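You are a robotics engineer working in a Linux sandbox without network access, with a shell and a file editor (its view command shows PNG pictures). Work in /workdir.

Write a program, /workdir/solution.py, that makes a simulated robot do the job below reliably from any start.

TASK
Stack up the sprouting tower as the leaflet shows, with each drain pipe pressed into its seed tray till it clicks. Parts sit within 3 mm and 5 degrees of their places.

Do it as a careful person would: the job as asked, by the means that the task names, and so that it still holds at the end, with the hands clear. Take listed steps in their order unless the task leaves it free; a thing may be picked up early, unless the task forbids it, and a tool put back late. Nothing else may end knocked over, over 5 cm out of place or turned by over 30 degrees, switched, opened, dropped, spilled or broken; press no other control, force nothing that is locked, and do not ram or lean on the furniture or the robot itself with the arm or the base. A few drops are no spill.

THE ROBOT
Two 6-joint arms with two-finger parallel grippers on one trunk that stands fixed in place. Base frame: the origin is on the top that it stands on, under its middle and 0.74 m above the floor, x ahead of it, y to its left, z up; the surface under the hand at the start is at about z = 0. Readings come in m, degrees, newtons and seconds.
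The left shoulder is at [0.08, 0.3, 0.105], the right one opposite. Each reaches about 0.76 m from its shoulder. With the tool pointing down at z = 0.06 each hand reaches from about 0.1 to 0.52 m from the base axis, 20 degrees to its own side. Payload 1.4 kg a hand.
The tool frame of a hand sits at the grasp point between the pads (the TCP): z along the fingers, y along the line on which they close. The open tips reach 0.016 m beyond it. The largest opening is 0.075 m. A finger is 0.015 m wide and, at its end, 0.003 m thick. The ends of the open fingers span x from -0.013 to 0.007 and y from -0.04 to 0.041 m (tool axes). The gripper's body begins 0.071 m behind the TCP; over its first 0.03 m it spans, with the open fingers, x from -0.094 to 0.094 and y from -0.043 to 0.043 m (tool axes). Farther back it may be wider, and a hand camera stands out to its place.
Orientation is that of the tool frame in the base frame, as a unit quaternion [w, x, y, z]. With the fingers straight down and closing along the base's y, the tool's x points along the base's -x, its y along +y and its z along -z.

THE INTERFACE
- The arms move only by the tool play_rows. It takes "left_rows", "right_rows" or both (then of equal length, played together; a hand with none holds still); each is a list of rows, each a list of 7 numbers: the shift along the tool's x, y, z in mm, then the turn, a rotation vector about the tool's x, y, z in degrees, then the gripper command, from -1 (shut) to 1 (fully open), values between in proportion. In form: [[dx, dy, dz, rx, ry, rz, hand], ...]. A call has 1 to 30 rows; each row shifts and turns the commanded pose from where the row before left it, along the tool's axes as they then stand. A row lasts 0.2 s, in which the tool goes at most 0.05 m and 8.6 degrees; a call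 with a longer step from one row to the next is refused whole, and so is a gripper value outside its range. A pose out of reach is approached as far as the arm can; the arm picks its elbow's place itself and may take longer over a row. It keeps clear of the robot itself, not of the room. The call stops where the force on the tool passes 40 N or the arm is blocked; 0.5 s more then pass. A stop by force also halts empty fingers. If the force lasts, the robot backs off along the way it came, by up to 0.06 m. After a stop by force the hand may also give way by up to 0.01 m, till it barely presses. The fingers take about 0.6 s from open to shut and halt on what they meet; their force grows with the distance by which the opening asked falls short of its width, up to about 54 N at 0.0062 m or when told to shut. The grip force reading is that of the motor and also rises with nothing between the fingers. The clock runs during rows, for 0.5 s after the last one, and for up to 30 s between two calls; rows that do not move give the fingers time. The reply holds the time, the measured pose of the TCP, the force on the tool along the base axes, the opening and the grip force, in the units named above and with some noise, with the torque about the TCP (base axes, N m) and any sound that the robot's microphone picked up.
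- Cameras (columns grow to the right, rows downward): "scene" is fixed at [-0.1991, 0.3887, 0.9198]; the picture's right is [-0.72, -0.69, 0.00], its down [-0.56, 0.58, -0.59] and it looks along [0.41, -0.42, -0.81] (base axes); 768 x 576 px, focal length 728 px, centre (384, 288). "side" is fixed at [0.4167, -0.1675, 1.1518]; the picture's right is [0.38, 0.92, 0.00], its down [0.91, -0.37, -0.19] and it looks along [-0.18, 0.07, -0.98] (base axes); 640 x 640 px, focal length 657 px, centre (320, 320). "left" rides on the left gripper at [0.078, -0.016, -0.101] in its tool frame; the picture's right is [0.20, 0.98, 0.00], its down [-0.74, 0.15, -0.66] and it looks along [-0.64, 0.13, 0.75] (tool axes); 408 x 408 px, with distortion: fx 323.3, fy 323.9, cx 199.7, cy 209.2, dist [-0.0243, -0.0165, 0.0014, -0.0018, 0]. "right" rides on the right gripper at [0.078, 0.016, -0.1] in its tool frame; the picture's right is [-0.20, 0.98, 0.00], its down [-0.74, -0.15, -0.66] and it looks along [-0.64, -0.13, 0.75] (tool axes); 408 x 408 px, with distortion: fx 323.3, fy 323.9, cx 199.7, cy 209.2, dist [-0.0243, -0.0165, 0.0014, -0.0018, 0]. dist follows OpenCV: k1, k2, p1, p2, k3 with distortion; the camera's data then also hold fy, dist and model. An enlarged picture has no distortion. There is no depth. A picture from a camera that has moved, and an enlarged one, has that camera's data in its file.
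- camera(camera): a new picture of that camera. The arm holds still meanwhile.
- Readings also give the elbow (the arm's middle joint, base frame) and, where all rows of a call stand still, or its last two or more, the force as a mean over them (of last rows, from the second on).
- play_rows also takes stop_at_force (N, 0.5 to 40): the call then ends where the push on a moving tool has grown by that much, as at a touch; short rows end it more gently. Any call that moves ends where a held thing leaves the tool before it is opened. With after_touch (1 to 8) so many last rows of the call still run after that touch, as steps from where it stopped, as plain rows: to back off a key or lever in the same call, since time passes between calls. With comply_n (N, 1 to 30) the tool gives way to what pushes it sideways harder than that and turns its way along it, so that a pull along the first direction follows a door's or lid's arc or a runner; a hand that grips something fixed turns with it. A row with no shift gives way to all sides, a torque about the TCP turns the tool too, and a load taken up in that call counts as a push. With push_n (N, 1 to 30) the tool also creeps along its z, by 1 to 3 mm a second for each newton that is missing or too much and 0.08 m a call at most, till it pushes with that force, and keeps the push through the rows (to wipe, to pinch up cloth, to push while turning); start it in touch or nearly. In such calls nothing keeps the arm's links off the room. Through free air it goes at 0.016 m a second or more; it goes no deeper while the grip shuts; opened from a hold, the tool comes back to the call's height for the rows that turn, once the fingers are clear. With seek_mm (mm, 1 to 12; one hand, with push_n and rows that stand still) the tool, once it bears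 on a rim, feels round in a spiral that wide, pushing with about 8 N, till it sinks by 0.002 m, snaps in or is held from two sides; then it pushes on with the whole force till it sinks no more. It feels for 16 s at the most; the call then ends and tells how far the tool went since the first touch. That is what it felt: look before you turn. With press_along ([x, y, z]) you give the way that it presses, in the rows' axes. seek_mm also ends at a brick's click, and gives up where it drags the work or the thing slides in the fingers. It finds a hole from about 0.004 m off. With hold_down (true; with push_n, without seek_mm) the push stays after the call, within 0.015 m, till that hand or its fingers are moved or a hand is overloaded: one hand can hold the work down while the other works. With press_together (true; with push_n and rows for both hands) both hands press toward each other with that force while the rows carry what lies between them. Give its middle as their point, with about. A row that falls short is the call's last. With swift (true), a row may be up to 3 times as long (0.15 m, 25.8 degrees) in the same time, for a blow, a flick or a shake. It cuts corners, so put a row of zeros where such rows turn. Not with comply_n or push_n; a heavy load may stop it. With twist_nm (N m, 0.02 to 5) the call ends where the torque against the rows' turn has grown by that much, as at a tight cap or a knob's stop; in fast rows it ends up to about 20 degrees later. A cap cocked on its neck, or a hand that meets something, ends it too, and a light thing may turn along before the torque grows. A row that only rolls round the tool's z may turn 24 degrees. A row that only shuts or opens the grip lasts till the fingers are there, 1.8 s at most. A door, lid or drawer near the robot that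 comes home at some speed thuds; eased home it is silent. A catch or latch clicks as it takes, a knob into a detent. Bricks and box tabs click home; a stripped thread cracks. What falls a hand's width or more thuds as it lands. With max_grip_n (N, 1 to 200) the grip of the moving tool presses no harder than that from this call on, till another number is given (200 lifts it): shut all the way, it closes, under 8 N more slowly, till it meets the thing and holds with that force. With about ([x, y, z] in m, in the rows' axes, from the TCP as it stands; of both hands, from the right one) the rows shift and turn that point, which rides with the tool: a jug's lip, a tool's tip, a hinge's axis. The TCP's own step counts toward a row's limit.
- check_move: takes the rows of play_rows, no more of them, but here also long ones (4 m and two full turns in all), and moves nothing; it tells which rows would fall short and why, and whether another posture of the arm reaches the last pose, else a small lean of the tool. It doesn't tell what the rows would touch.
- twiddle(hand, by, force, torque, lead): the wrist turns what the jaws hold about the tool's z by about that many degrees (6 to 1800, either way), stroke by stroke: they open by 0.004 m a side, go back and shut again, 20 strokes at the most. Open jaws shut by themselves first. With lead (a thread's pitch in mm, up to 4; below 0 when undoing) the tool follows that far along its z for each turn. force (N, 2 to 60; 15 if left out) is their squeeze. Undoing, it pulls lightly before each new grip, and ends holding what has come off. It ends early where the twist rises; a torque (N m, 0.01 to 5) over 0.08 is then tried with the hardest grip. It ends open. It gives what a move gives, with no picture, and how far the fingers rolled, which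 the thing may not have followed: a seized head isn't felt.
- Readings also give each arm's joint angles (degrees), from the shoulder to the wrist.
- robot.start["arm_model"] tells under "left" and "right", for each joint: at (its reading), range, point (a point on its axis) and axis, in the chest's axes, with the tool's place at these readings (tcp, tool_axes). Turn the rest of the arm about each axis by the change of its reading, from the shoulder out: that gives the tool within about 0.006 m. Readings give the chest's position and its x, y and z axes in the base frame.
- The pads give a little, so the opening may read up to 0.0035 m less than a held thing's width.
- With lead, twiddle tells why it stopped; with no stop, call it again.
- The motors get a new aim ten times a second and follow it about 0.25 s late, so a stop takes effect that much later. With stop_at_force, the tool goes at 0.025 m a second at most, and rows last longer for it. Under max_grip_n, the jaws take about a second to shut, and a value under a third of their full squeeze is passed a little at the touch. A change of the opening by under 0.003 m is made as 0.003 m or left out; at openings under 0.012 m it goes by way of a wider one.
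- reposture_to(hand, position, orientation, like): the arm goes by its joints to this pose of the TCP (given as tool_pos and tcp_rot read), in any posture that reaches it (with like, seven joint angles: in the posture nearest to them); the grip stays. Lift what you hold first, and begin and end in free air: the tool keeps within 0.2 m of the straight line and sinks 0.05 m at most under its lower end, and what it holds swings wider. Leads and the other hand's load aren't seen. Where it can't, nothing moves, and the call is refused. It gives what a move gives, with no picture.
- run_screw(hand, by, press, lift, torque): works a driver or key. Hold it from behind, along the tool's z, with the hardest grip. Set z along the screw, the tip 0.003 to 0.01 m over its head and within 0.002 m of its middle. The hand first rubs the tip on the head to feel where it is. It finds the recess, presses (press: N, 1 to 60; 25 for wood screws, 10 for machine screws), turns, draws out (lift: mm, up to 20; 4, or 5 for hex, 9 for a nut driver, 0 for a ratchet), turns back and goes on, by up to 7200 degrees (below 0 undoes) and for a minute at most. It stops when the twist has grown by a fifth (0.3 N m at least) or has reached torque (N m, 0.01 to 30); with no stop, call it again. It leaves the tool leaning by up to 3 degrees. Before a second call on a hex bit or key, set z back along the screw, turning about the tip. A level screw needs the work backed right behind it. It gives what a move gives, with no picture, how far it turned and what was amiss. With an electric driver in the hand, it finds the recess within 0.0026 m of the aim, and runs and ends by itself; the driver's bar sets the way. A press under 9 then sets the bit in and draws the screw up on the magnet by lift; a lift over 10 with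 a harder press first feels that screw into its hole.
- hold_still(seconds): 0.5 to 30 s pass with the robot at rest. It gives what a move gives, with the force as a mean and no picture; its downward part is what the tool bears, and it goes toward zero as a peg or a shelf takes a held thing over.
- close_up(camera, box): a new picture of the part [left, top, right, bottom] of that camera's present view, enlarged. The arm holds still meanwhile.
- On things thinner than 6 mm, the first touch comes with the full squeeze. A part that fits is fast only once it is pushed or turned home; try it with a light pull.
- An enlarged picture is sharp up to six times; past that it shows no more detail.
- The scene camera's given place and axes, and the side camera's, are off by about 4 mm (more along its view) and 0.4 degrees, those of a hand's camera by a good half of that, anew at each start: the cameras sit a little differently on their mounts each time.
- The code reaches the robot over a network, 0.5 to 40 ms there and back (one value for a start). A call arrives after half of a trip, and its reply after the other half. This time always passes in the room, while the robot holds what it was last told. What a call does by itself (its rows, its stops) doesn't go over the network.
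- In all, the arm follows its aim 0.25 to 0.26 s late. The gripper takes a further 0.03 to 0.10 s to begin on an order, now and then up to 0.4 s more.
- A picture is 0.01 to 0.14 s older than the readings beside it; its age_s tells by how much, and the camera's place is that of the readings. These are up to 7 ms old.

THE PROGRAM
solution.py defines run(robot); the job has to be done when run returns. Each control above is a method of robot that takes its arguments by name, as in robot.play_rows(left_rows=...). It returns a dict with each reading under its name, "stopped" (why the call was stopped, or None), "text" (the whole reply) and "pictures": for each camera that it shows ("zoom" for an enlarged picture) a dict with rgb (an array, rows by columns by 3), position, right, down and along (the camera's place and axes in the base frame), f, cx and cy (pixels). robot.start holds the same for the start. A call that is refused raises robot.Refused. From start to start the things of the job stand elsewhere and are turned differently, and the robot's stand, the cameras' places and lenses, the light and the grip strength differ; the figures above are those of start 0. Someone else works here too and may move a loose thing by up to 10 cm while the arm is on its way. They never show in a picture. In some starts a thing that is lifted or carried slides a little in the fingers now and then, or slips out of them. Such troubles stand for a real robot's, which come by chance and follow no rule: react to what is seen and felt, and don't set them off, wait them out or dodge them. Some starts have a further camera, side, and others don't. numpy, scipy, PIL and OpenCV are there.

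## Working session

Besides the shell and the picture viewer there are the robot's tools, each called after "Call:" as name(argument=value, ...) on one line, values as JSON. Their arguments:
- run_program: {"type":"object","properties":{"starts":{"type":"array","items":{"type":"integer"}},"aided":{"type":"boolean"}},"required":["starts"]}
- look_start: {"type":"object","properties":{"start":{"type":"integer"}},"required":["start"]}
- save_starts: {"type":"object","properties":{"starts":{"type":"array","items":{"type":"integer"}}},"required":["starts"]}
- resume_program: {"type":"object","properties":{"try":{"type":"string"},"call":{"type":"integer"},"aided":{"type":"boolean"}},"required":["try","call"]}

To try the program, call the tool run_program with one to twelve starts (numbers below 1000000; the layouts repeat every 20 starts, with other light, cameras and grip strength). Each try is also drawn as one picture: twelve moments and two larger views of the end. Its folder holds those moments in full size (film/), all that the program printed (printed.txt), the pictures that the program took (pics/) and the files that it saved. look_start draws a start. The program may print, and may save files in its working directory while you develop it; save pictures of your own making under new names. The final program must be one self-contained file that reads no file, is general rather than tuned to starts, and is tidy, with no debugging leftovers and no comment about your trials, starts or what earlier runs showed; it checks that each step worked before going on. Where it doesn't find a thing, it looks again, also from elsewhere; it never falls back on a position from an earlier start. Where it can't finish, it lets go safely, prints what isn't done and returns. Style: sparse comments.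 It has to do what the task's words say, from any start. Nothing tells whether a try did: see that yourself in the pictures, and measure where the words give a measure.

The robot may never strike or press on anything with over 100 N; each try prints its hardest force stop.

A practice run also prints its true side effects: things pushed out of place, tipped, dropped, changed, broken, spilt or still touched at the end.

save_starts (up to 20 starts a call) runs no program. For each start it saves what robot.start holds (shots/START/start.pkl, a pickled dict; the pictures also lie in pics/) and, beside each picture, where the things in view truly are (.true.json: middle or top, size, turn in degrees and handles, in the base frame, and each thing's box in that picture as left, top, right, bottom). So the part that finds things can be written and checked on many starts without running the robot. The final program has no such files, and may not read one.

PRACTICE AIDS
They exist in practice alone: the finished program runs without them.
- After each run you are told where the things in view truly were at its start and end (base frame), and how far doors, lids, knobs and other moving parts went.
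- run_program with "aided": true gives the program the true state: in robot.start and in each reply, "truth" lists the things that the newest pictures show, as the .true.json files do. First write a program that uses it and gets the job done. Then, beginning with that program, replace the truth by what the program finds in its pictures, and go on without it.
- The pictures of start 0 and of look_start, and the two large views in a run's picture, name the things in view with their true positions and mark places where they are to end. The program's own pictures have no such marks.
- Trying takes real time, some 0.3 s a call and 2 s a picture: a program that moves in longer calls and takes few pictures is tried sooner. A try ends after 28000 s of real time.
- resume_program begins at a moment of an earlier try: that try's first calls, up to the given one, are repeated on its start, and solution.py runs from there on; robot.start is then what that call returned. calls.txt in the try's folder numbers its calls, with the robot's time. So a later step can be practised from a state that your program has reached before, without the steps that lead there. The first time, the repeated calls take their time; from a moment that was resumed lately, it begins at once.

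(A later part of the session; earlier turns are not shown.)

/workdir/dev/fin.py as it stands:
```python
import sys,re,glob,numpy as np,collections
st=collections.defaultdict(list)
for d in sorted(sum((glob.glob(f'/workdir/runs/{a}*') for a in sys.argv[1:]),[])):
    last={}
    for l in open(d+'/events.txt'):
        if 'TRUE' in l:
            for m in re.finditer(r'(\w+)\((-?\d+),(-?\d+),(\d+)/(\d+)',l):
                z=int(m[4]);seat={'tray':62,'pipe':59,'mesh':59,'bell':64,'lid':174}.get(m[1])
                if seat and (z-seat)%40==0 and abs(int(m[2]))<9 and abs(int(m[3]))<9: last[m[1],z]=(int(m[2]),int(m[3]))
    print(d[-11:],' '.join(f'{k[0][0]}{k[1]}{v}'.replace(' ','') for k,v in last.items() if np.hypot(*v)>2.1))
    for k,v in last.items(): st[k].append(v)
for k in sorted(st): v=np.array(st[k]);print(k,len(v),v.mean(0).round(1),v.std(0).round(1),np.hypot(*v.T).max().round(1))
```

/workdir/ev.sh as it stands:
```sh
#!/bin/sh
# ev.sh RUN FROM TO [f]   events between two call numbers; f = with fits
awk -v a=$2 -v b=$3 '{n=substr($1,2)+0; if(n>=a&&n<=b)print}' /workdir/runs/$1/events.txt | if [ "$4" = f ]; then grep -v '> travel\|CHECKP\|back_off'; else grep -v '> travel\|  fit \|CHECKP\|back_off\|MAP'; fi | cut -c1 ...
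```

```bash
cd /workdir && python3 dev/fin.py 026 && grep -n "MAP\|Setback" runs/026_start122/events.txt | cut -c1-520 | head -24
```

```text
26_start121 l214(-1,4)
26_start122 
26_start126 t182(2,-1) l214(3,-2)
26_start130 t62(2,1) p59(2,1) t182(-5,3)
26_start131 t182(-4,3) m179(1,2)
26_start132 m59(-1,2) m139(1,2) t142(1,2) p139(1,2) b144(1,2) l174(1,2)
26_start133 t182(3,-5)
26_start135 m59(-1,-2)
26_start136 m99(2,2) t102(2,2) p99(2,2) m139(2,3) t142(3,2) p139(3,2) m179(3,2) b144(3,3) l174(2,2)
26_start137 m179(-2,2)
26_start138 m139(-1,-2)
26_start139 t182(-1,3)
('bell', 64) 12 [ 0.2 -0.2] [0.7 0.9] 2.0
('bell', 104) 12 [0.2 0.4] [0.7 0.9] 2.0
('bell', 144) 10 [0.5 0.7] [1.1 1.3] 4.2
('lid', 174) 10 [0.3 0.5] [0.8 0.9] 2.8
('lid', 214) 2 [1. 1.] [2. 3.] 4.1
('mesh', 59) 12 [0.2 0.2] [0.8 1.1] 2.2
('mesh', 99) 12 [0.4 0.6] [0.8 0.9] 2.8
('mesh', 139) 10 [0.2 0.9] [1.  1.3] 3.6
('mesh', 179) 7 [0.  0.4] [1.5 1.4] 3.6
('pipe', 59) 12 [0.2 0.2] [0.8 0.7] 2.2
('pipe', 99) 12 [0.4 0.6] [0.9 0.8] 2.8
('pipe', 139) 10 [0.4 0.6] [1.2 1.1] 3.6
('tray', 62) 12 [0.2 0.2] [0.8 0.7] 2.2
('tray', 102) 12 [0.4 0.6] [0.9 0.8] 2.8
('tray', 142) 11 [0.3 0.5] [1.2 1.1] 3.6
('tray', 182) 5 [-1.   0.6] [3.2 3.2] 5.8
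9:[35 23s] MAP (tray@[0.441 0.251 0.033]/7,18 tray@[0.382 0.089 0.033]/0,172 lid@[ 0.228 -0.247  0.024]/0,-161 mesh@[ 0.369 -0.215  0.017]/0,-86 mesh@[ 0.367 -0.435  0.017]/0,-94 mesh@[ 0.174 -0.389  0.017]/0,-108 bell@[0.206 0.046 0.02 ]/1,134 bell@[0.206 0.134 0.021]/1,155 bell@[0.206 0.09  0.02 ]/1,148 pipe@[0.271 0.069 0.016]/98,-143 pipe@[0.251 0.012 0.008]/99,167 pipe@[0.267 0.132 0.02 ]/0,-161 tray@[0.259 0.241 0.032]/0,128) TOWER (basin@[ 0.261 -0.066  0.023]/0,0) 1 offsets [0. 0. 0.] [0. 0. 0.]
68:[76 107s] Setback: the pipe is not where it was
145:[143 190s] MAP (tray@[0.441 0.251 0.033]/7,18 tray@[0.382 0.089 0.033]/0,172 lid@[ 0.228 -0.247  0.024]/0,-161 mesh@[ 0.369 -0.215  0.017]/0,-86 mesh@[ 0.367 -0.435  0.017]/0,-94 mesh@[ 0.174 -0.389  0.017]/0,-108 bell@[0.206 0.046 0.02 ]/1,134 bell@[0.206 0.134 0.021]/1,155 bell@[0.206 0.09  0.02 ]/1,148 pipe@[ 0.135 -0.12   0.008]/98,-168 pipe@[0.265 0.135 0.02 ]/0,-133) TOWER (basin@[ 0.261 -0.066  0.023]/0,0) 2 offsets [ 0.013  0.009 -0.009] [ 0.014 -0.01  -0.007]
244:[234 299s] MAP (tray@[0.441 0.251 0.033]/7,18 tray@[0.382 0.089 0.033]/0,172 lid@[ 0.228 -0.247  0.024]/0,-161 mesh@[ 0.369 -0.215  0.017]/0,-86 mesh@[ 0.367 -0.435  0.017]/0,-94 mesh@[ 0.174 -0.389  0.017]/0,-108 bell@[0.206 0.046 0.02 ]/1,134 bell@[0.206 0.134 0.021]/1,155 bell@[0.206 0.09  0.02 ]/1,148 pipe@[0.265 0.135 0.02 ]/0,-133) TOWER (basin@[ 0.261 -0.066  0.023]/0,0) 3 offsets [0.013 0.008 0.004] [ 0.006 -0.01  -0.002]
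333:[308 360s] MAP (tray@[0.441 0.251 0.033]/7,18 tray@[0.382 0.089 0.033]/0,172 lid@[ 0.228 -0.247  0.024]/0,-161 mesh@[ 0.367 -0.435  0.017]/0,-94 mesh@[ 0.174 -0.389  0.017]/0,-108 bell@[0.206 0.046 0.02 ]/1,134 bell@[0.206 0.134 0.021]/1,155 bell@[0.206 0.09  0.02 ]/1,148 pipe@[0.265 0.135 0.02 ]/0,-133 pipe@[0.251 0.012 0.008]/99,167) TOWER (basin@[ 0.261 -0.066  0.023]/0,0) 4 offsets [0.013 0.008 0.004] [ 0.004 -0.011 -0.003]
413:[368 406s] MAP (tray@[0.441 0.251 0.033]/7,18 tray@[0.382 0.089 0.033]/0,172 lid@[ 0.228 -0.247  0.024]/0,-161 mesh@[ 0.367 -0.435  0.017]/0,-94 mesh@[ 0.174 -0.389  0.017]/0,-108 bell@[0.206 0.134 0.021]/1,155 bell@[0.206 0.09  0.02 ]/1,148 pipe@[0.265 0.135 0.02 ]/0,-133 pipe@[0.251 0.012 0.008]/99,167) TOWER (basin@[ 0.261 -0.066  0.023]/0,0) 5 offsets [0.013 0.008 0.004] [ 0.008 -0.011 -0.004]
475:[415 460s] MAP (tray@[0.441 0.251 0.033]/7,18 lid@[ 0.228 -0.247  0.024]/0,-161 mesh@[ 0.367 -0.435  0.017]/0,-94 mesh@[ 0.174 -0.389  0.017]/0,-108 bell@[0.206 0.134 0.021]/1,155 bell@[0.206 0.09  0.02 ]/1,148 pipe@[0.265 0.135 0.02 ]/0,-133 pipe@[0.251 0.012 0.008]/99,167) TOWER (basin@[ 0.261 -0.066  0.023]/0,0) 6 offsets [0.013 0.008 0.004] [ 0.01  -0.009 -0.004]
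565:[494 539s] MAP (tray@[0.441 0.251 0.033]/7,18 lid@[ 0.228 -0.247  0.024]/0,-161 mesh@[ 0.367 -0.435  0.017]/0,-94 mesh@[ 0.174 -0.389  0.017]/0,-108 bell@[0.206 0.134 0.021]/1,155 bell@[0.206 0.09  0.02 ]/1,148 pipe@[0.251 0.012 0.008]/99,167) TOWER (basin@[ 0.261 -0.066  0.023]/0,0) 7 offsets [0.013 0.008 0.004] [ 0.007 -0.01  -0.002]
679:[587 618s] MAP (tray@[0.441 0.251 0.033]/7,18 lid@[ 0.228 -0.247  0.024]/0,-161 mesh@[ 0.174 -0.389  0.017]/0,-108 bell@[0.206 0.134 0.021]/1,155 bell@[0.206 0.09  0.02 ]/1,148 pipe@[0.251 0.012 0.008]/99,167) TOWER (basin@[ 0.261 -0.066  0.023]/0,0) 8 offsets [0.013 0.008 0.004] [ 0.005 -0.008 -0.002]
762:[646 663s] MAP (tray@[0.441 0.251 0.033]/7,18 lid@[ 0.228 -0.247  0.024]/0,-161 mesh@[ 0.174 -0.389  0.017]/0,-108 bell@[0.206 0.134 0.021]/1,155 pipe@[0.251 0.012 0.008]/99,167) TOWER (basin@[ 0.261 -0.066  0.023]/0,0) 9 offsets [0.013 0.008 0.004] [ 0.008 -0.01  -0.004]
900:[749 791s] MAP (lid@[ 0.228 -0.247  0.024]/0,-161 mesh@[ 0.174 -0.389  0.017]/0,-108 bell@[0.206 0.134 0.021]/1,155 pipe@[0.251 0.012 0.008]/99,167) TOWER (basin@[ 0.261 -0.066  0.023]/0,0) 10 offsets [ 0.006  0.005 -0.007] [ 0.013 -0.009 -0.003]
908:[761 824s] Setback: no way to get at a pipe
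915:[776 854s] Setback: no way to get at a pipe
922:[794 884s] Setback: no way to get at a pipe
929:[810 912s] Setback: no way to get at a pipe
936:[827 941s] Setback: no way to get at a pipe
943:[840 968s] Setback: no way to get at a pipe
950:[850 992s] Setback: no way to get at a pipe
957:[874 1027s] Setback: no way to get at a pipe
964:[888 1054s] Setback: no way to get at a pipe
971:[902 1081s] Setback: no way to get at a pipe
978:[920 1111s] Setback: no way to get at a pipe
985:[931 1135s] Setback: no way to get at a pipe
992:[948 1165s] Setback: no way to get at a pipe
```

View /workdir/runs/026_start122/film.png

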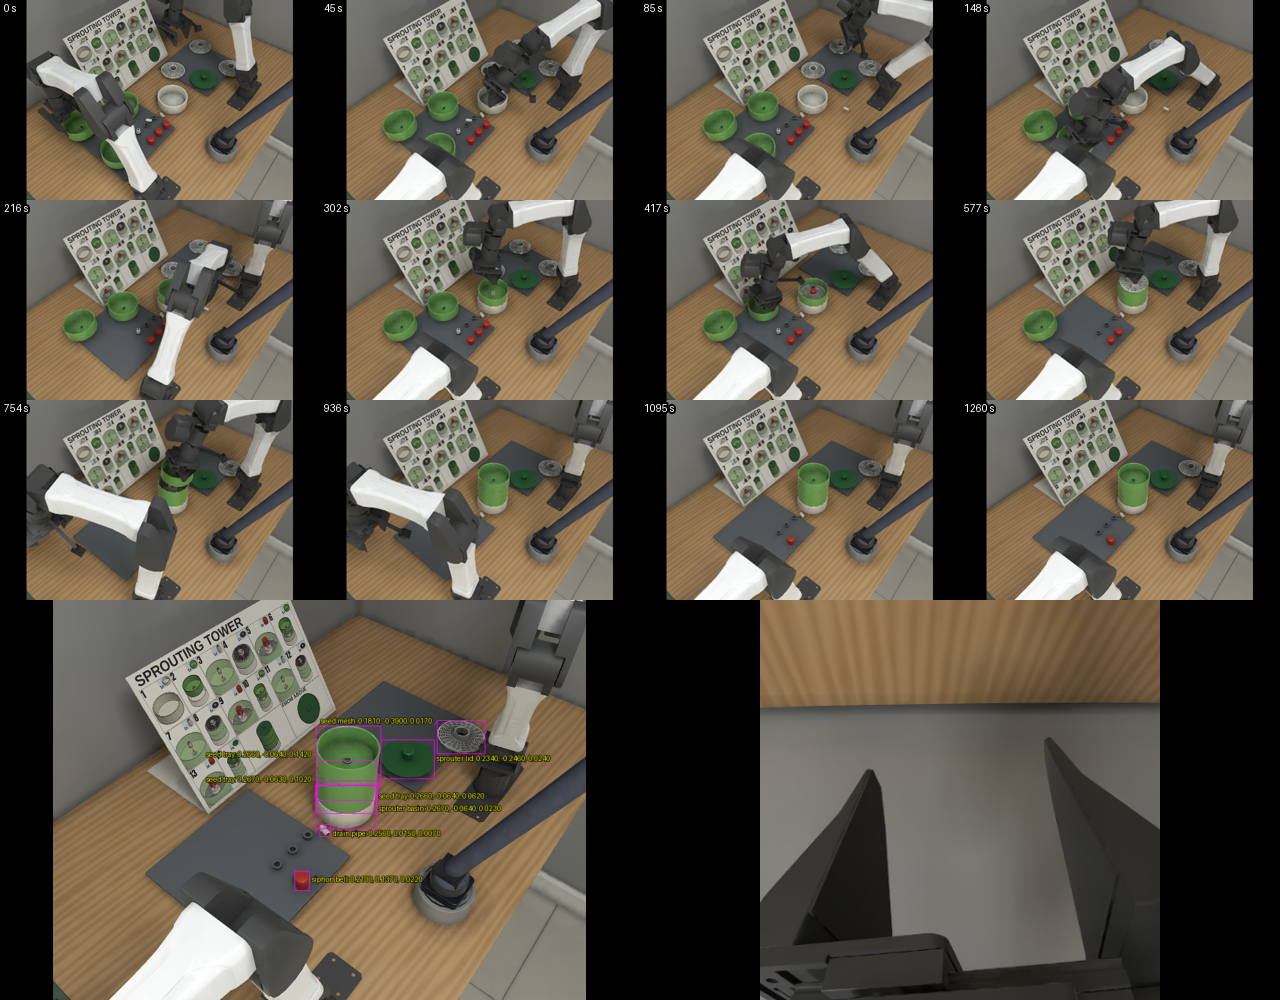

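```bash
cd /workdir && W=200 ./ev.sh 026_start122 35 143 | head -120
```

```text
[35 23s] < survey None cpu 8.6
[35 23s] > survey (tray) <function Job.advanc
[37 23s] > fetch pipe@[0.271 0.069 0.016]/98,-143 right
[41 45s] > sight right pipe@[0.271 0.056 0.016]/98,-143
[43 45s] < sight pipe@[0.28  0.061 0.005]/96,-139 cpu 0.8
[45 48s] > close_in right pipe@[0.28  0.061 0.005]/96,-139
[53 58s]     TRUE pipe@[0.277 0.071 0.015]/99
[55 60s] < fetch right cpu 2.0
[55 60s] > set_down right
[55 60s] > resting_place right
[55 60s] < resting_place ([ 0.144 -0.133  0.013] pipe@[ 0.14  -0.125  0.008]/98,-165) cpu 1.7
[57 70s]     TRUE pipe@[ 0.138 -0.121  0.011]/100
[58 72s]     TRUE pipe@[ 0.14  -0.12   0.007]/99
[59 73s]     TRUE pipe@[ 0.14  -0.119  0.007]/98
[60 76s] > survey (tray) <function Job.advanc
[64 76s] > fetch pipe@[0.251 0.012 0.008]/99,167 left
[68 96s]     TRUE feeder@[0.276 0.59  0.038]/0
[70 101s] > sight left pipe@[0.256 0.024 0.008]/99,167
[72 101s] < sight pipe@[ 0.258  0.023 -0.001]/97,171 cpu 0.6
[74 103s] > close_in left pipe@[ 0.258  0.023 -0.001]/97,171
[76 107s] Setback: the pipe is not where it was
[77 109s] > survey (tray) <function Job.advanc
[85 109s] < survey None cpu 3.4
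[85 109s] > choose tray
[85 109s] < choose (tray@[0.259 0.241 0.032]/0,128 right hold11) cpu 0.3
[85 109s] > fetch tray@[0.259 0.241 0.032]/0,128 right
[91 135s] > sight right tray@[0.271 0.238 0.032]/0,128
[92 135s] < sight tray@[0.271 0.238 0.029]/2,81 cpu 0.5
[93 137s] > close_in right tray@[0.271 0.238 0.029]/2,81
[101 146s]     TRUE tray@[0.264 0.246 0.032]/0
[103 148s] < fetch right cpu 1.1
[103 148s] > place right [ 0.221 -0.045  0.08 ]
[104 154s]     TRUE tray(-8,-1,120/2)
[104 154s] > post left right
[106 161s]     TRUE tray(-8,-2,119/2)
[111 166s]    stack 90 [0. 0. 0.]
[112 169s]     TRUE tray(-4,-7,79/2)
[114 169s]    look 6.7 16.7 2.7
[115 171s]     TRUE tray(-2,-3,71/1)
[117 171s]    look 2.7 9.1 0.9
[118 172s]     TRUE tray(-1,-2,73/1)
[119 173s]     TRUE tray(-1,-1,76/2)
[120 174s]     TRUE tray(-1,-2,76/2)
[121 174s]     TRUE tray(-2,-2,75/1)
[122 175s]     TRUE tray(-2,-1,76/2)
[123 176s]     TRUE tray(-1,0,76/2)
[125 177s]     TRUE tray(-2,-1,76/2)
[127 177s]    look 0.8 14.0 2.0
[128 178s]     TRUE tray(-2,-2,74/1)
[129 179s]     TRUE tray(-2,-2,73/1)
[130 180s]     TRUE tray(-2,-2,72/1)
[132 181s]     TRUE tray(0,-1,73/1)
[133 182s]     TRUE tray(0,-1,71/1)
[134 183s]     TRUE tray(-1,-1,71/1)
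[136 184s]     TRUE tray(-1,-1,69/0)
[137 185s]     TRUE tray(-1,-1,67/0)
[139 187s]     TRUE tray(-1,-1,63/1)
[140 187s]    look 0.1 1.1 0.6
[141 188s]     TRUE tray(-1,-1,62/0)
[143 190s]    inspect tray 0.71 1.4 -0.1 0.2
[143 190s] > survey (pipe) <function Job.advanc
```

```bash
cd /workdir && grep -n "MAP\|Setback" runs/026_start135/events.txt | cut -c1-420 | head -16; W=200 ./ev.sh 026_start135 860 1050 | head -60
```

```text
10:[87 142s] MAP (lid@[0.441 0.244 0.027]/11,53 tray@[0.438 0.035 0.033]/1,75 mesh@[ 0.437 -0.315  0.017]/0,6 mesh@[ 0.232 -0.488  0.017]/0,80 mesh@[ 0.51  -0.472  0.016]/8,0 bell@[0.287 0.127 0.021]/1,67 bell@[ 0.215 -0.01   0.013]/93,-178 bell@[0.213 0.033 0.013]/89,180 pipe@[0.45  0.116 0.016]/100,9 pipe@[0.398 0.149 0.015]/99,136 pipe@[0.346 0.067 0.016]/99,-88 tray@[0.244 0.215 0.033]/7,138) TOWER (basin@[ 0.36 
83:[142 197s] MAP (lid@[0.441 0.244 0.027]/11,53 tray@[0.438 0.035 0.033]/1,75 mesh@[ 0.437 -0.315  0.017]/0,6 mesh@[ 0.232 -0.488  0.017]/0,80 mesh@[ 0.51  -0.472  0.016]/8,0 bell@[0.287 0.127 0.021]/1,67 bell@[ 0.215 -0.01   0.013]/93,-178 bell@[0.213 0.033 0.013]/89,180 pipe@[0.45  0.116 0.016]/100,9 pipe@[0.398 0.149 0.015]/99,136 pipe@[0.346 0.067 0.016]/99,-88) TOWER (basin@[ 0.36  -0.124  0.023]/0,0) 2 offsets
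189:[244 310s] MAP (lid@[0.441 0.244 0.027]/11,53 tray@[0.438 0.035 0.033]/1,75 mesh@[ 0.437 -0.315  0.017]/0,6 mesh@[ 0.232 -0.488  0.017]/0,80 mesh@[ 0.51  -0.472  0.016]/8,0 bell@[0.287 0.127 0.021]/1,67 bell@[ 0.215 -0.01   0.013]/93,-178 bell@[0.213 0.033 0.013]/89,180 pipe@[0.346 0.067 0.016]/99,-88) TOWER (basin@[ 0.36  -0.124  0.023]/0,0) 3 offsets [ 0.005  0.007 -0.001] [-0.     0.015 -0.   ]
296:[335 389s] MAP (lid@[0.441 0.244 0.027]/11,53 tray@[0.438 0.035 0.033]/1,75 mesh@[ 0.437 -0.315  0.017]/0,6 mesh@[ 0.51  -0.472  0.016]/8,0 bell@[0.287 0.127 0.021]/1,67 bell@[ 0.215 -0.01   0.013]/93,-178 bell@[0.213 0.033 0.013]/89,180 pipe@[0.346 0.067 0.016]/99,-88 pipe@[0.45  0.116 0.016]/100,9) TOWER (basin@[ 0.36  -0.124  0.023]/0,0) 4 offsets [ 0.005  0.007 -0.001] [-0.003  0.016 -0.   ]
375:[393 433s] MAP (lid@[0.441 0.244 0.027]/11,53 tray@[0.438 0.035 0.033]/1,75 mesh@[ 0.437 -0.315  0.017]/0,6 mesh@[ 0.51  -0.472  0.016]/8,0 bell@[ 0.215 -0.01   0.013]/93,-178 bell@[0.213 0.033 0.013]/89,180 pipe@[0.346 0.067 0.016]/99,-88 pipe@[0.45  0.116 0.016]/100,9) TOWER (basin@[ 0.36  -0.124  0.023]/0,0) 5 offsets [ 0.005  0.007 -0.001] [-0.001  0.016  0.002]
447:[442 483s] MAP (lid@[0.441 0.244 0.027]/11,53 mesh@[ 0.437 -0.315  0.017]/0,6 mesh@[ 0.51  -0.472  0.016]/8,0 bell@[ 0.215 -0.01   0.013]/93,-178 bell@[0.213 0.033 0.013]/89,180 pipe@[0.346 0.067 0.016]/99,-88 pipe@[0.45  0.116 0.016]/100,9) TOWER (basin@[ 0.36  -0.124  0.023]/0,0) 6 offsets [ 0.005  0.007 -0.001] [-0.003  0.017  0.001]
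562:[545 600s] MAP (lid@[0.441 0.244 0.027]/11,53 mesh@[ 0.437 -0.315  0.017]/0,6 mesh@[ 0.51  -0.472  0.016]/8,0 bell@[ 0.215 -0.01   0.013]/93,-178 bell@[0.213 0.033 0.013]/89,180 pipe@[0.346 0.067 0.016]/99,-88) TOWER (basin@[ 0.36  -0.124  0.023]/0,0) 7 offsets [0.005 0.    0.007] [-0.001  0.015  0.   ]
646:[619 663s] MAP (lid@[0.441 0.244 0.027]/11,53 mesh@[ 0.51  -0.472  0.016]/8,0 bell@[ 0.215 -0.01   0.013]/93,-178 bell@[0.213 0.033 0.013]/89,180 pipe@[0.346 0.067 0.016]/99,-88) TOWER (basin@[ 0.36  -0.124  0.023]/0,0) 8 offsets [0.005 0.    0.007] [-0.002  0.018  0.001]
664:[629 682s] Setback: the bell lies otherwise than thought
782:[756 793s] MAP (lid@[0.441 0.244 0.027]/11,53 mesh@[ 0.51  -0.472  0.016]/8,0 pipe@[0.346 0.067 0.016]/99,-88 bell@[ 0.215 -0.01   0.013]/91,-179) TOWER (basin@[ 0.36  -0.124  0.023]/0,0) 9 offsets [-0.002 -0.012  0.008] [-0.001  0.016  0.001]
818:[957 1203s] Setback: no way to get at a tray
823:[1045 1378s] Setback: no way to get at a tray
828:[1133 1554s] Setback: no way to get at a tray
833:[1221 1730s] Setback: no way to get at a tray
838:[1309 1906s] Setback: no way to get at a tray
843:[1396 2083s] Setback: no way to get at a tray
[860 1000s]     TRUE bell@[ 0.212 -0.002  0.013]/91
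[862 1002s] < fetch right cpu 1.5
[862 1002s] > set_down right
[862 1002s] > resting_place right
[862 1002s] < resting_place ([ 0.204 -0.117  0.029] bell@[ 0.213 -0.135  0.013]/90,-90) cpu 1.0
[864 1012s]     TRUE bell@[ 0.211 -0.121  0.027]/88
[865 1014s]     TRUE bell@[ 0.211 -0.12   0.013]/88
[866 1015s]     TRUE bell@[ 0.209 -0.12   0.013]/90
[867 1018s] > survey (tray) <function Job.advanc
[957 1203s] < survey None cpu 6.3
[957 1203s] > choose tray
[957 1203s] Setback: no way to get at a tray
[957 1203s] > survey (tray) <function Job.advanc
[1045 1378s] < survey None cpu 6.1
[1045 1378s] > choose tray
[1045 1378s] Setback: no way to get at a tray
[1045 1378s] > survey (tray) <function Job.advanc
```

```bash
cd /workdir && cat src/g_room.py && cat src/e_find.py
```

```text
# ---------------------------------------------------------------- the map of the room

COUNT = {BASIN: 1, TRAY: 3, PIPE: 3, MESH: 3, BELL: 3, LID: 1}
TABLE = box((-1, 2), (-2, 2), (-0.2, 0))
CLUTTER = box((0.1, 0.7), (-0.8, 0.8), (0, 0.06))
MAST = [bar([0, 0, 0], [0, 0, 0.06], 0.048), bar([-0.01, 0, 0.1], [-0.15, 0, 0.8], 0.033)]
BOARD = box((-BOARD_HALF, BOARD_HALF), (-BOARD_HALF, BOARD_HALF), (0, BOARD_TOP))
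SOCKET = Shape("socket", "dark", [(5.4, 0), (9.4, 0), (9.4, 9, 0.5), (6.4, 9, 0.4), (5.4, 8, 0.5)])
SOCKET_PLACES = [(-0.045, y, BOARD_TOP) for y in (-0.028, -0.072, -0.116)]
STAND = Convex(np.vstack([LEAFLET_FACE, LEAFLET_FACE[[0, 3]] + [0.2, 0, 0]]))
BEHIND_STAND = box((0.22, 0.5), (-1.2, 1.2), (0, 1))
TABLE_END = -0.63  # the table reaches at least this far to the right, and a wall may stand where it ends
BESIDE_BOARD = box((-0.5, 0.5), (0.33, 0.9), (0, 0.1))


def carrying(a, b):
    """The least motion that takes the body a to where b is."""
    R = turn_onto(a.axis, b.axis)
    return pose(R, b.origin - R @ a.origin)


class Room:
    """Where things are, as the first camera that saw them has it."""

    def __init__(self):
        self.loose, self.tower, self.sockets = [], [], []
        self.plates, self.table_end = {}, TABLE_END
        self.supports, self.fixtures, self.screens = [TABLE], [], []

    def find_furniture(self, view, offset):
        free = open_mask(view, view.hiders)
        for name, face, colour, low, high in (("leaflet", LEAFLET_FACE, "white", (0.35, -0.35), (0.68, 0.1)),
                                              ("tray board", BOARD_FACE, "dark", (0.2, -0.08), (0.5, 0.3)),
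                                              ("mesh board", BOARD_FACE, "dark", (0.2, -0.58), (0.5, -0.2))):
            if self.plates.get(name, (None, 0))[1] < 0.3:
                T, quality = find_plate(view, face, colour, free, np.array(low), np.array(high))
                if quality > self.plates.get(name, (None, 0.2 if colour == "white" else 0.1))[1]:
                    self.plates[name] = (shifted(T, -offset * [1, 1, 0]), quality)
        places = {name: T for name, (T, _) in self.plates.items()}
        self.supports = [TABLE] + [BOARD.moved(T) for name, T in places.items() if name != "leaflet"]
        self.table_end = min(self.table_end, table_end(view, free))
        self.fixtures, self.screens = MAST + [box((-1, 1), (-2, self.table_end), (0, 1))], list(MAST)
        if "leaflet" in places:
            self.screens.append(STAND.moved(places["leaflet"], 0.006))
            self.fixtures += [STAND.moved(places["leaflet"], 0.003), BEHIND_STAND.moved(places["leaflet"])]
        if "tray board" in places:
            self.sockets = [body_at(SOCKET, apply(places["tray board"], p)) for p in SOCKET_PLACES]
            self.fixtures.append(BESIDE_BOARD.moved(places["tray board"]))

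    def parts(self, shape):
        return [b for b in self.loose if b.shape is shape]

    def missing(self):
        return [shape for shape, n in COUNT.items() if sum(b.shape is shape for b in self.loose + self.tower) < n]

    def base(self):
        if not self.tower:
            raise Setback("the basin is nowhere to be seen")
        return [b for b in self.tower if b.shape in (BASIN, TRAY)][-1]

    def tiers(self, base):
        """The trays and the basin from the top down, given where the topmost of them is seen."""
        return [b.moved(carrying(self.base(), base)) for b in self.tower[::-1] if b.shape in (BASIN, TRAY)]

    def contents(self, base):
        """What lies in the topmost tray, given where that is seen."""
        return [b.moved(carrying(self.base(), base)) for b in self.tower[self.tower.index(self.base()) + 1:]]

    def outline(self, base):
        """The tower's trays as one solid, and its basin, given where the topmost of them is seen."""
        *trays, basin = self.tiers(base)
        return [Body(STACKS[len(trays) - 1], base.T), basin] if trays else [basin]

    def grounded(self, body, eye):
        """The body, slid along the line of sight till it rests on the table or a board."""
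        ray = (body.middle - eye) / (eye[2] - body.middle[2])
        rings, supports = apply(body.T, body.shape.rings()), Obstacles([TABLE] if body.shape is BASIN else self.supports)
        for drop in np.arange(-0.02, 0.02, 0.0005):
            if supports.clearance(np.c_[rings + ray * drop, np.zeros(len(rings))], 0.001) < 0.0003:
                return body.moved(translation(ray * drop))
        return body

    def recognise(self, eye, view, group, spot, others):
        """Take a closer look at a patch of colour; gives the part that it is, if any."""
        close = eye.look(hull(body_at(group[0], spot, UP, group[0].middle[2]), 0.014), view.hiders)
        options = []
        for shape in group:
            point = close.on_level(close.project(spot), 0.005 + eye.offset[2] + shape.middle[2])
            body = identify(close, shape, point, others, 0.006)
            if body.score > 0.5 and body.seen > 60:
                colour = {TRAY: 0.25, LID: -0.25}.get(shape, 0) * greenness(close, body)
                options.append((body.score + colour, body))
        if options:
            rank, body = max(options, key=lambda o: o[0])
            if rank > 0.55 and share_seen(close, body) > 0.4:
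                return body

    def view(self, eye, hiders):
        return eye.look(None, hiders + [s.moved(translation(eye.offset)) for s in self.screens])

    def in_view(self, eye, view, parts, share):
        """Those of the parts that this view shows: each with its body there and what stands round it."""
        placed = {b: b.moved(translation(eye.offset)) for b in self.loose + self.tower}
        for part in parts:
            others = [body for b, body in placed.items() if b is not part and not b.shape.small]
            if share_seen(view, placed[part], others) > share:
                yield part, placed[part], others

    def rough_offset(self, eye, view, near):
        """The shift of the map that best lays the things round a point on their colours."""
        shifts = np.dstack([*np.meshgrid(*[np.linspace(-0.05, 0.05, 41)] * 2), np.zeros((41, 41))]).reshape(-1, 3)
        score = -67 * ((shifts - eye.offset)[:, :2] ** 2).sum(1) - 44 * (shifts ** 2).sum(1)
        free = open_mask(view, view.hiders)
        for body in self.loose + (self.outline(self.base()) if self.tower else []):
            if view.depth(body.middle) > 0.05 and view.inside(view.project(body.middle), -100):
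                match = cv2.dilate(np.maximum(outline_match(view, body, shifts, free), 0).reshape(41, 41), np.ones((3, 3)))
                score += cv2.GaussianBlur(match, (0, 0), 1.5).ravel() / (1 + (np.linalg.norm(body.middle - near) / 0.1) ** 2)
        return shifts[score.argmax()]

    def register(self, eye, view, near=None):
        """Learn a camera's offset from the parts that it sees; with `near`, from those round that point."""
        offsets = []
        if near is not None:
            eye.offset = self.rough_offset(eye, view, near)
        parts = [b for b in self.loose + self.tower[:len(self.tower) == 1] if near is not None or not b.shape.small]
        parts.sort(key=lambda b: 0 if near is None else np.linalg.norm(b.middle - near))
        for part, body, others in self.in_view(eye, view, parts, 0.55):
            if part.shape.small:
                middle = nearest_patch(view, body, 0.25)
            else:
                seen = fit(body, [view], np.diag([0.012, 0.012, 0.004]), 4, others)
                middle = seen.middle if seen.score > 0.5 else None
            if middle is not None:
                offsets.append((middle - part.middle) * [1, 1, 0])
            if len(offsets) == 5:
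                break
        if offsets:
            offsets = np.array(offsets)
            votes = np.exp(-0.5 * (cdist(offsets, offsets) / 0.008) ** 2)
            best = np.argmax(votes.sum(1) - 20 * np.linalg.norm(offsets - eye.offset, axis=1))
            eye.offset = np.clip(votes[best] @ offsets / votes[best].sum(), -0.045, 0.045)

    def forget_moved(self, eye, view):
        for part, body, others in list(self.in_view(eye, view, self.loose + self.tower[:len(self.tower) == 1], 0.65)):
            if part.shape.small:
                there = colour_share(view, body) > 0.35
            else:
                seen = fit(body, [view], 0.004, 3, others)
                there = seen.score > 0.4 and np.linalg.norm(seen.middle - body.middle) < 0.012
            if not there:
                (self.loose if part in self.loose else self.tower).remove(part)

    def search(self, eye, view, wanted, slack=0.0):
        """Add the wanted kinds of part that this view shows and the map lacks. The view may be off by `slack`."""
        shift = translation(eye.offset)
        for group in ((TRAY, LID), (MESH, BASIN), (BELL,), (PIPE,)):
            if not set(group) & set(wanted) & set(self.missing()):
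                continue
            known = [b.moved(shift) for b in self.loose + self.tower]
            free = open_mask(view, view.hiders, -0.004 if group[0].colour == "white" else 0.02)
            for spot in colour_spots(view, group[0], free, known):
                guess = body_at(group[0], spot, UP, group[0].middle[2])
                if set(group) & set(self.missing()) and not any(b.shape in group and self.overlap(guess, b, slack) for b in known):
                    body = self.recognise(eye, view, group, spot, [b for b in known if not b.shape.small])
                    if body is not None and body.shape in self.missing() and not any(self.overlap(body, b, slack) for b in known):
                        known.append(body)
                        self.enter(self.grounded(body.moved(inv(shift)), view.eye - eye.offset))

    def enter(self, body):
        if body.shape is BASIN:
            self.tower = [body_at(BASIN, body.origin * [1, 1, 0])]
        else:
            self.loose.append(body)

    @staticmethod
    def overlap(a, b, slack=0.0):
        near = 0.011 + slack * (a.shape is b.shape) if a.shape.small or b.shape.small else 0.06
        return np.linalg.norm(a.middle - b.middle) < near


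# ---------------------------------------------------------------- finding things

AREA = np.array([[0.06, -0.70], [0.64, 0.46]])
BOARD_HALF, BOARD_TOP = 0.135, 0.008
BOARD_FACE = np.array([(a * BOARD_HALF, b * BOARD_HALF, BOARD_TOP) for a, b in ((-1, -1), (1, -1), (1, 1), (-1, 1))])
LEAFLET_FACE = np.array([(0, -0.21, 0), (0.153, -0.21, 0.265), (0.153, 0.21, 0.265), (0, 0.21, 0)])
LYING_TILT = {PIPE: 98.0, BELL: 90.0}


def wood_mask(view):
    r, g, b = np.moveaxis(view.rgb, 2, 0)
    return (r > g) & (g > b) & (b > 0.25 * r) & (b < 0.75 * r) & (g > 0.6 * r) & (g < 0.9 * r)


def colour_mask(view, colour):
    if colour == "dark":
        return colour_match(view.rgb, "white") * (1 - colour_mask(view, "white"))
    mask = colour_match(view.rgb, colour)
    if colour == "white":
        wood = wood_mask(view)
        blue = view.rgb[..., 2]
        level = np.median(blue[wood]) if wood.mean() > 0.03 else np.percentile(blue, 35)
        mask = mask * ramp(blue, 1.35 * level, 1.6 * level)
    return mask.astype(np.float32)


def open_mask(view, hiders, z=0.02):
    """Where the picture shows the level z with nothing in the way."""
    w, h = (view.size // 6).astype(int)
    uv = (np.dstack(np.meshgrid(np.arange(w), np.arange(h))).reshape(-1, 2) + 0.5) * view.size / [w, h]
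    points = view.on_level(uv, z)
    free = view.ray(uv)[:, 2] < -0.15
    for hider in hiders:
        if free.any():
            free[free] = hider.first_hit(view.eye, points[free]) > 1
    return cv2.resize(free.reshape(h, w).astype(np.float32), tuple(view.size.astype(int)))


def silhouette(view, body):
    mask = np.zeros(view.rgb.shape[:2], np.uint8)
    t = np.linspace(0, 2 * np.pi, 24, endpoint=False)
    shape = body.shape
    for pair in np.stack([shape.a, shape.b], 1)[shape.normal[:, 0] > 0.01]:
        uv = view.project(apply(body.T, np.vstack([np.c_[r * np.cos(t), r * np.sin(t), 0 * t + z] for r, z in pair])))
        cv2.fillConvexPoly(mask, cv2.convexHull(np.clip(uv, -5000, 5000).astype(np.int32)), 1)
    return mask


def colour_share(view, body):
    inside = silhouette(view, body)
    return (colour_mask(view, body.shape.colour) * inside).sum() / max(inside.sum(), 1)


def colour_spots(view, shape, free, known, z=None):
    """Places where the picture has a patch of the shape's colour and size that no known body accounts for."""
    mask = colour_mask(view, shape.colour)
    for body in known:
        mask[cv2.dilate(silhouette(view, body), np.ones((5, 5))) > 0] = 0
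    cell, z = max(shape.radius / 8, 0.002), BOARD_TOP + shape.middle[2] if z is None else z
    x, y = np.meshgrid(*(np.arange(a, b, cell) for a, b in AREA.T))
    points = np.dstack([x, y, 0 * x + z])
    uv = view.project(points)
    seen = (view.sample(uv, free) * view.inside(uv) * (view.depth(points) > 0.03)).astype(np.float32)
    blur = 0.4 * cell * view.f / max(view.eye[2], 0.1)
    cover = view.sample(uv, cv2.GaussianBlur(mask, (0, 0), blur)) * seen
    n = int(2.4 * shape.extent / cell) + 1
    r = np.hypot(*np.mgrid[-n:n + 1, -n:n + 1]) * cell

    def share(region):
        kernel = np.float32(region / region.sum())
        weight = cv2.filter2D(seen, -1, kernel, borderType=cv2.BORDER_CONSTANT)
        return cv2.filter2D(cover, -1, kernel, borderType=cv2.BORDER_CONSTANT) / np.maximum(weight, 0.55)

    gap = 1.25 if shape.radius > 0.03 else 1.7
    score = share(r < 0.95 * shape.radius) - 0.8 * share((r > gap * shape.extent) & (r < (gap + 0.35) * shape.extent))
    size = int(shape.radius / cell) | 1
    peak = (score >= cv2.dilate(score, np.ones((size, size)))) & (score > (0.15 if shape is MESH else 0.3))
    return list(points[peak][np.argsort(-score[peak])][:8])


def nearest_patch(view, body, least=0.1):
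    """Where a small body would be if it were the patch of its colour next to where it is expected."""
    scale = view.f / view.depth(body.middle)
    r = body.shape.radius * scale
    mask = colour_mask(view, body.shape.colour)
    score = cv2.GaussianBlur(mask, (0, 0), 0.6 * r) - cv2.GaussianBlur(mask, (0, 0), 2 * r)
    v, u = np.indices(mask.shape)
    at = view.project(body.middle)
    score *= np.exp(-0.5 * (np.hypot(u - at[0], v - at[1]) / (0.018 * scale)) ** 2)
    _, best, _, uv = cv2.minMaxLoc(score)
    if best > least:
        return view.eye + view.ray(uv) * view.depth(body.middle)


def outline_match(view, body, shifts, free):
    """For each shift, how well the body's outline then runs along the border of its colour."""
    P, _, out, _, outer = body.shape.contours(apply(inv(body.T), view.eye), body.extent / 5)
    P, out = apply(body.T, P[outer]) + shifts[:, None], out[outer] @ body.T[:3, :3].T * min(0.005, body.extent / 4)
    layers = np.dstack([colour_mask(view, body.shape.colour), view.rgb[..., 2]])
    layers = cv2.GaussianBlur(layers, (0, 0), 0.002 * view.f / max(view.depth(body.middle), 0.1))
    inner, beyond = view.project(P - out), view.project(P + out)
    seen = view.sample(inner, free) * view.inside(inner) * view.inside(beyond) * (view.depth(P) > 0.03)
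    (own, light), (there, shade) = (np.moveaxis(view.sample(uv, layers), 2, 0) for uv in (inner, beyond))
    if body.shape.colour == "white":
        there = there * ramp(shade / (light + 1), 0.7, 0.95)
    return np.float32(((own - there) * seen).mean(1))


def resting_axes(shape):
    lying = [rot(UP, a) @ rot([0, 1, 0], LYING_TILT[shape]) @ UP for a in range(0, 360, 15)] if shape in LYING_TILT else []
    return [UP, -UP] + lying if shape is not BASIN else [UP]


def identify(view, shape, point, others=(), depth_doubt=0.004):
    """The pose in which a shape that rests near this point fits the picture best."""
    guesses = [body_at(shape, point, axis, shape.middle[2]) for axis in resting_axes(shape)]
    ray = unit(point - view.eye)
    if shape not in LYING_TILT:
        fits = [fit(g, [view], np.diag([0.013, 0.013, depth_doubt]), 6, others) for g in guesses]
        return max((fit(f, [view], 0.002, 3, others) for f in fits), key=lambda f: f.support * (1 if f.axis[2] > 0 else 0.6))
    mask, free = colour_mask(view, shape.colour), open_mask(view, list(others) + view.hiders, point[2])
    scale = view.f / view.depth(point)
    shrink = min(1.0, 1500 / scale)
    pad = int(0.04 * scale * shrink)
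    signed = cv2.copyMakeBorder(cv2.resize((2 * mask - 1) * free, None, fx=shrink, fy=shrink, interpolation=cv2.INTER_AREA),
                                pad, pad, pad, pad, cv2.BORDER_CONSTANT)
    ranked, reach = [], int(0.008 * scale * shrink)
    for guess in guesses:
        outline = cv2.resize(silhouette(view, guess).astype(np.float32), None, fx=shrink, fy=shrink, interpolation=cv2.INTER_AREA)
        x, y, w, h = cv2.boundingRect((outline > 0).astype(np.uint8))
        if w:
            window = signed[y + pad - reach:y + pad + h + reach, x + pad - reach:x + pad + w + reach]
            _, overlap, _, at = cv2.minMaxLoc(cv2.matchTemplate(window, outline[y:y + h, x:x + w], cv2.TM_CCORR))
            moved = view.on_level(view.project(point) + (np.array(at) - reach) / shrink, point[2])
            ranked.append((overlap, guess.moved(pose(np.eye(3), moved - point))))
    ranked = [guess for _, guess in sorted(ranked, key=lambda r: -r[0])]
    chosen = []
    for guess in ranked:
        if len(chosen) < 5 and all(angle(guess.axis, c.axis) > 25 for c in chosen):
            chosen.append(guess)
    doubt = 0.0015 * np.eye(3) + depth_doubt * np.outer(ray, ray)
    fits = [fit(guess, [view], doubt, 9, others) for guess in chosen] + [fit(g, [view], 0.005, 3, others) for g in guesses[:2]]
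    return max(fits, key=lambda f: f.score * min(1, f.seen / 80))


def greenness(view, body):
    """Above zero for the trays' yellowish green, below zero for the lid's."""
    r, g, b = view.rgb[(silhouette(view, body) > 0) & (colour_match(view.rgb, "green") > 0.9)].T
    return float(np.clip((np.median((r - b) / g) - 0.08) / 0.06, -1, 1)) if len(g) else 0.0


def share_seen(view, body, others=()):
    points = apply(body.T, body.shape.rings(10))
    free = view.inside(view.project(points)) & (view.depth(points) > 0.03)
    for hider in [*view.hiders, *others]:
        if free.any():
            free[free] = hider.first_hit(view.eye, points[free]) > 1
    return free.mean()


def find_plate(view, corners, colour, free, low, high):
    """Where a flat four-cornered face of that colour stands: its pose on the table, and how well it fits."""
    mask = cv2.GaussianBlur(colour_mask(view, colour), (0, 0), 1.5)
    rest = wood_mask(view).astype(np.float32) if colour == "dark" else 1 - mask
    rim = np.vstack([np.linspace(a, b, 24)[1:-1] for a, b in zip(corners, np.roll(corners, -1, 0))])
    inward = np.repeat([unit(d) for d in np.roll(corners, -2, 0) - np.roll(corners, -1, 0)], 22, 0)
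    best = (low + high) / 2
    for span, step, turns, band in (((high - low) / 2, 0.008, (-10, -5, 0, 5, 10), 0.009), ((0.009, 0.009), 0.0015, range(-4, 5), 0.004)):
        x, y = np.meshgrid(*(c + np.arange(-s, s + 1e-6, step) for c, s in zip(best, span)))
        places, options = np.c_[x.ravel(), y.ravel(), 0 * x.ravel()], []
        for yaw in np.add(turns, best[2] if len(best) > 2 else 0):
            inner, outer = (view.project(places[:, None] + (rim + s * band * inward) @ rot(UP, yaw).T) for s in (1, -1))
            score = view.sample(inner, mask) * view.sample(outer, rest) * view.sample(inner, free) * view.inside(inner) * view.inside(outer)
            k = score.mean(1).argmax()
            options.append((score[k].mean(), *places[k, :2], yaw))
        quality, *best = max(options)
    return pose(rot(UP, best[2]), [best[0], best[1], 0]), quality


def table_end(view, free):
    """How far to the right the picture shows the table's wood."""
    y, x = np.meshgrid(np.arange(-0.45, -0.95, -0.005), np.arange(0.0, 0.62, 0.01), indexing="ij")
    uv = view.project(np.dstack([x, y, 0 * x]))
    seen, rgb = (view.sample(uv, free) > 0.9) & view.inside(uv), view.sample(uv) + 1
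    warmth = 1 - rgb[..., 2] / rgb[..., 0]
    usual = np.median((1 - view.rgb[..., 2] / (view.rgb[..., 0] + 1))[wood_mask(view)])
    wood = (seen & (warmth > max(0.8 * usual, 0.33))).sum(1)
    return y[(wood > 4) & (wood > 0.4 * seen.sum(1)), 0].min(initial=0)


def fingertip(view):
    """The end of the finger that rises from the foot of an enlarged picture, if it stands out clearly."""
    red = cv2.GaussianBlur(view.rgb[..., 0], (0, 0), 1.2)
    h, w = red.shape
    behind = np.percentile(red[:h // 3, w // 4:-w // 4], 3)
    labels = cv2.connectedComponents((red < 0.72 * behind).astype(np.uint8))[1]
    finger = labels == 1 + np.bincount(labels[-h // 8:, w // 4:-w // 4].ravel(), minlength=2)[1:].argmax()
    rows, mm = np.flatnonzero(finger.any(1)), view.f / 138
    if not len(rows) or not h / 4 < rows[0] < 0.7 * h:
        return None
    band = finger[rows[0] + int(mm):rows[0] + int(2 * mm)]
    if 3.7 < band.sum(1).mean() / mm < 4.8:
        return np.array([np.nonzero(band)[1].mean() + 0.5, rows[0]])
```

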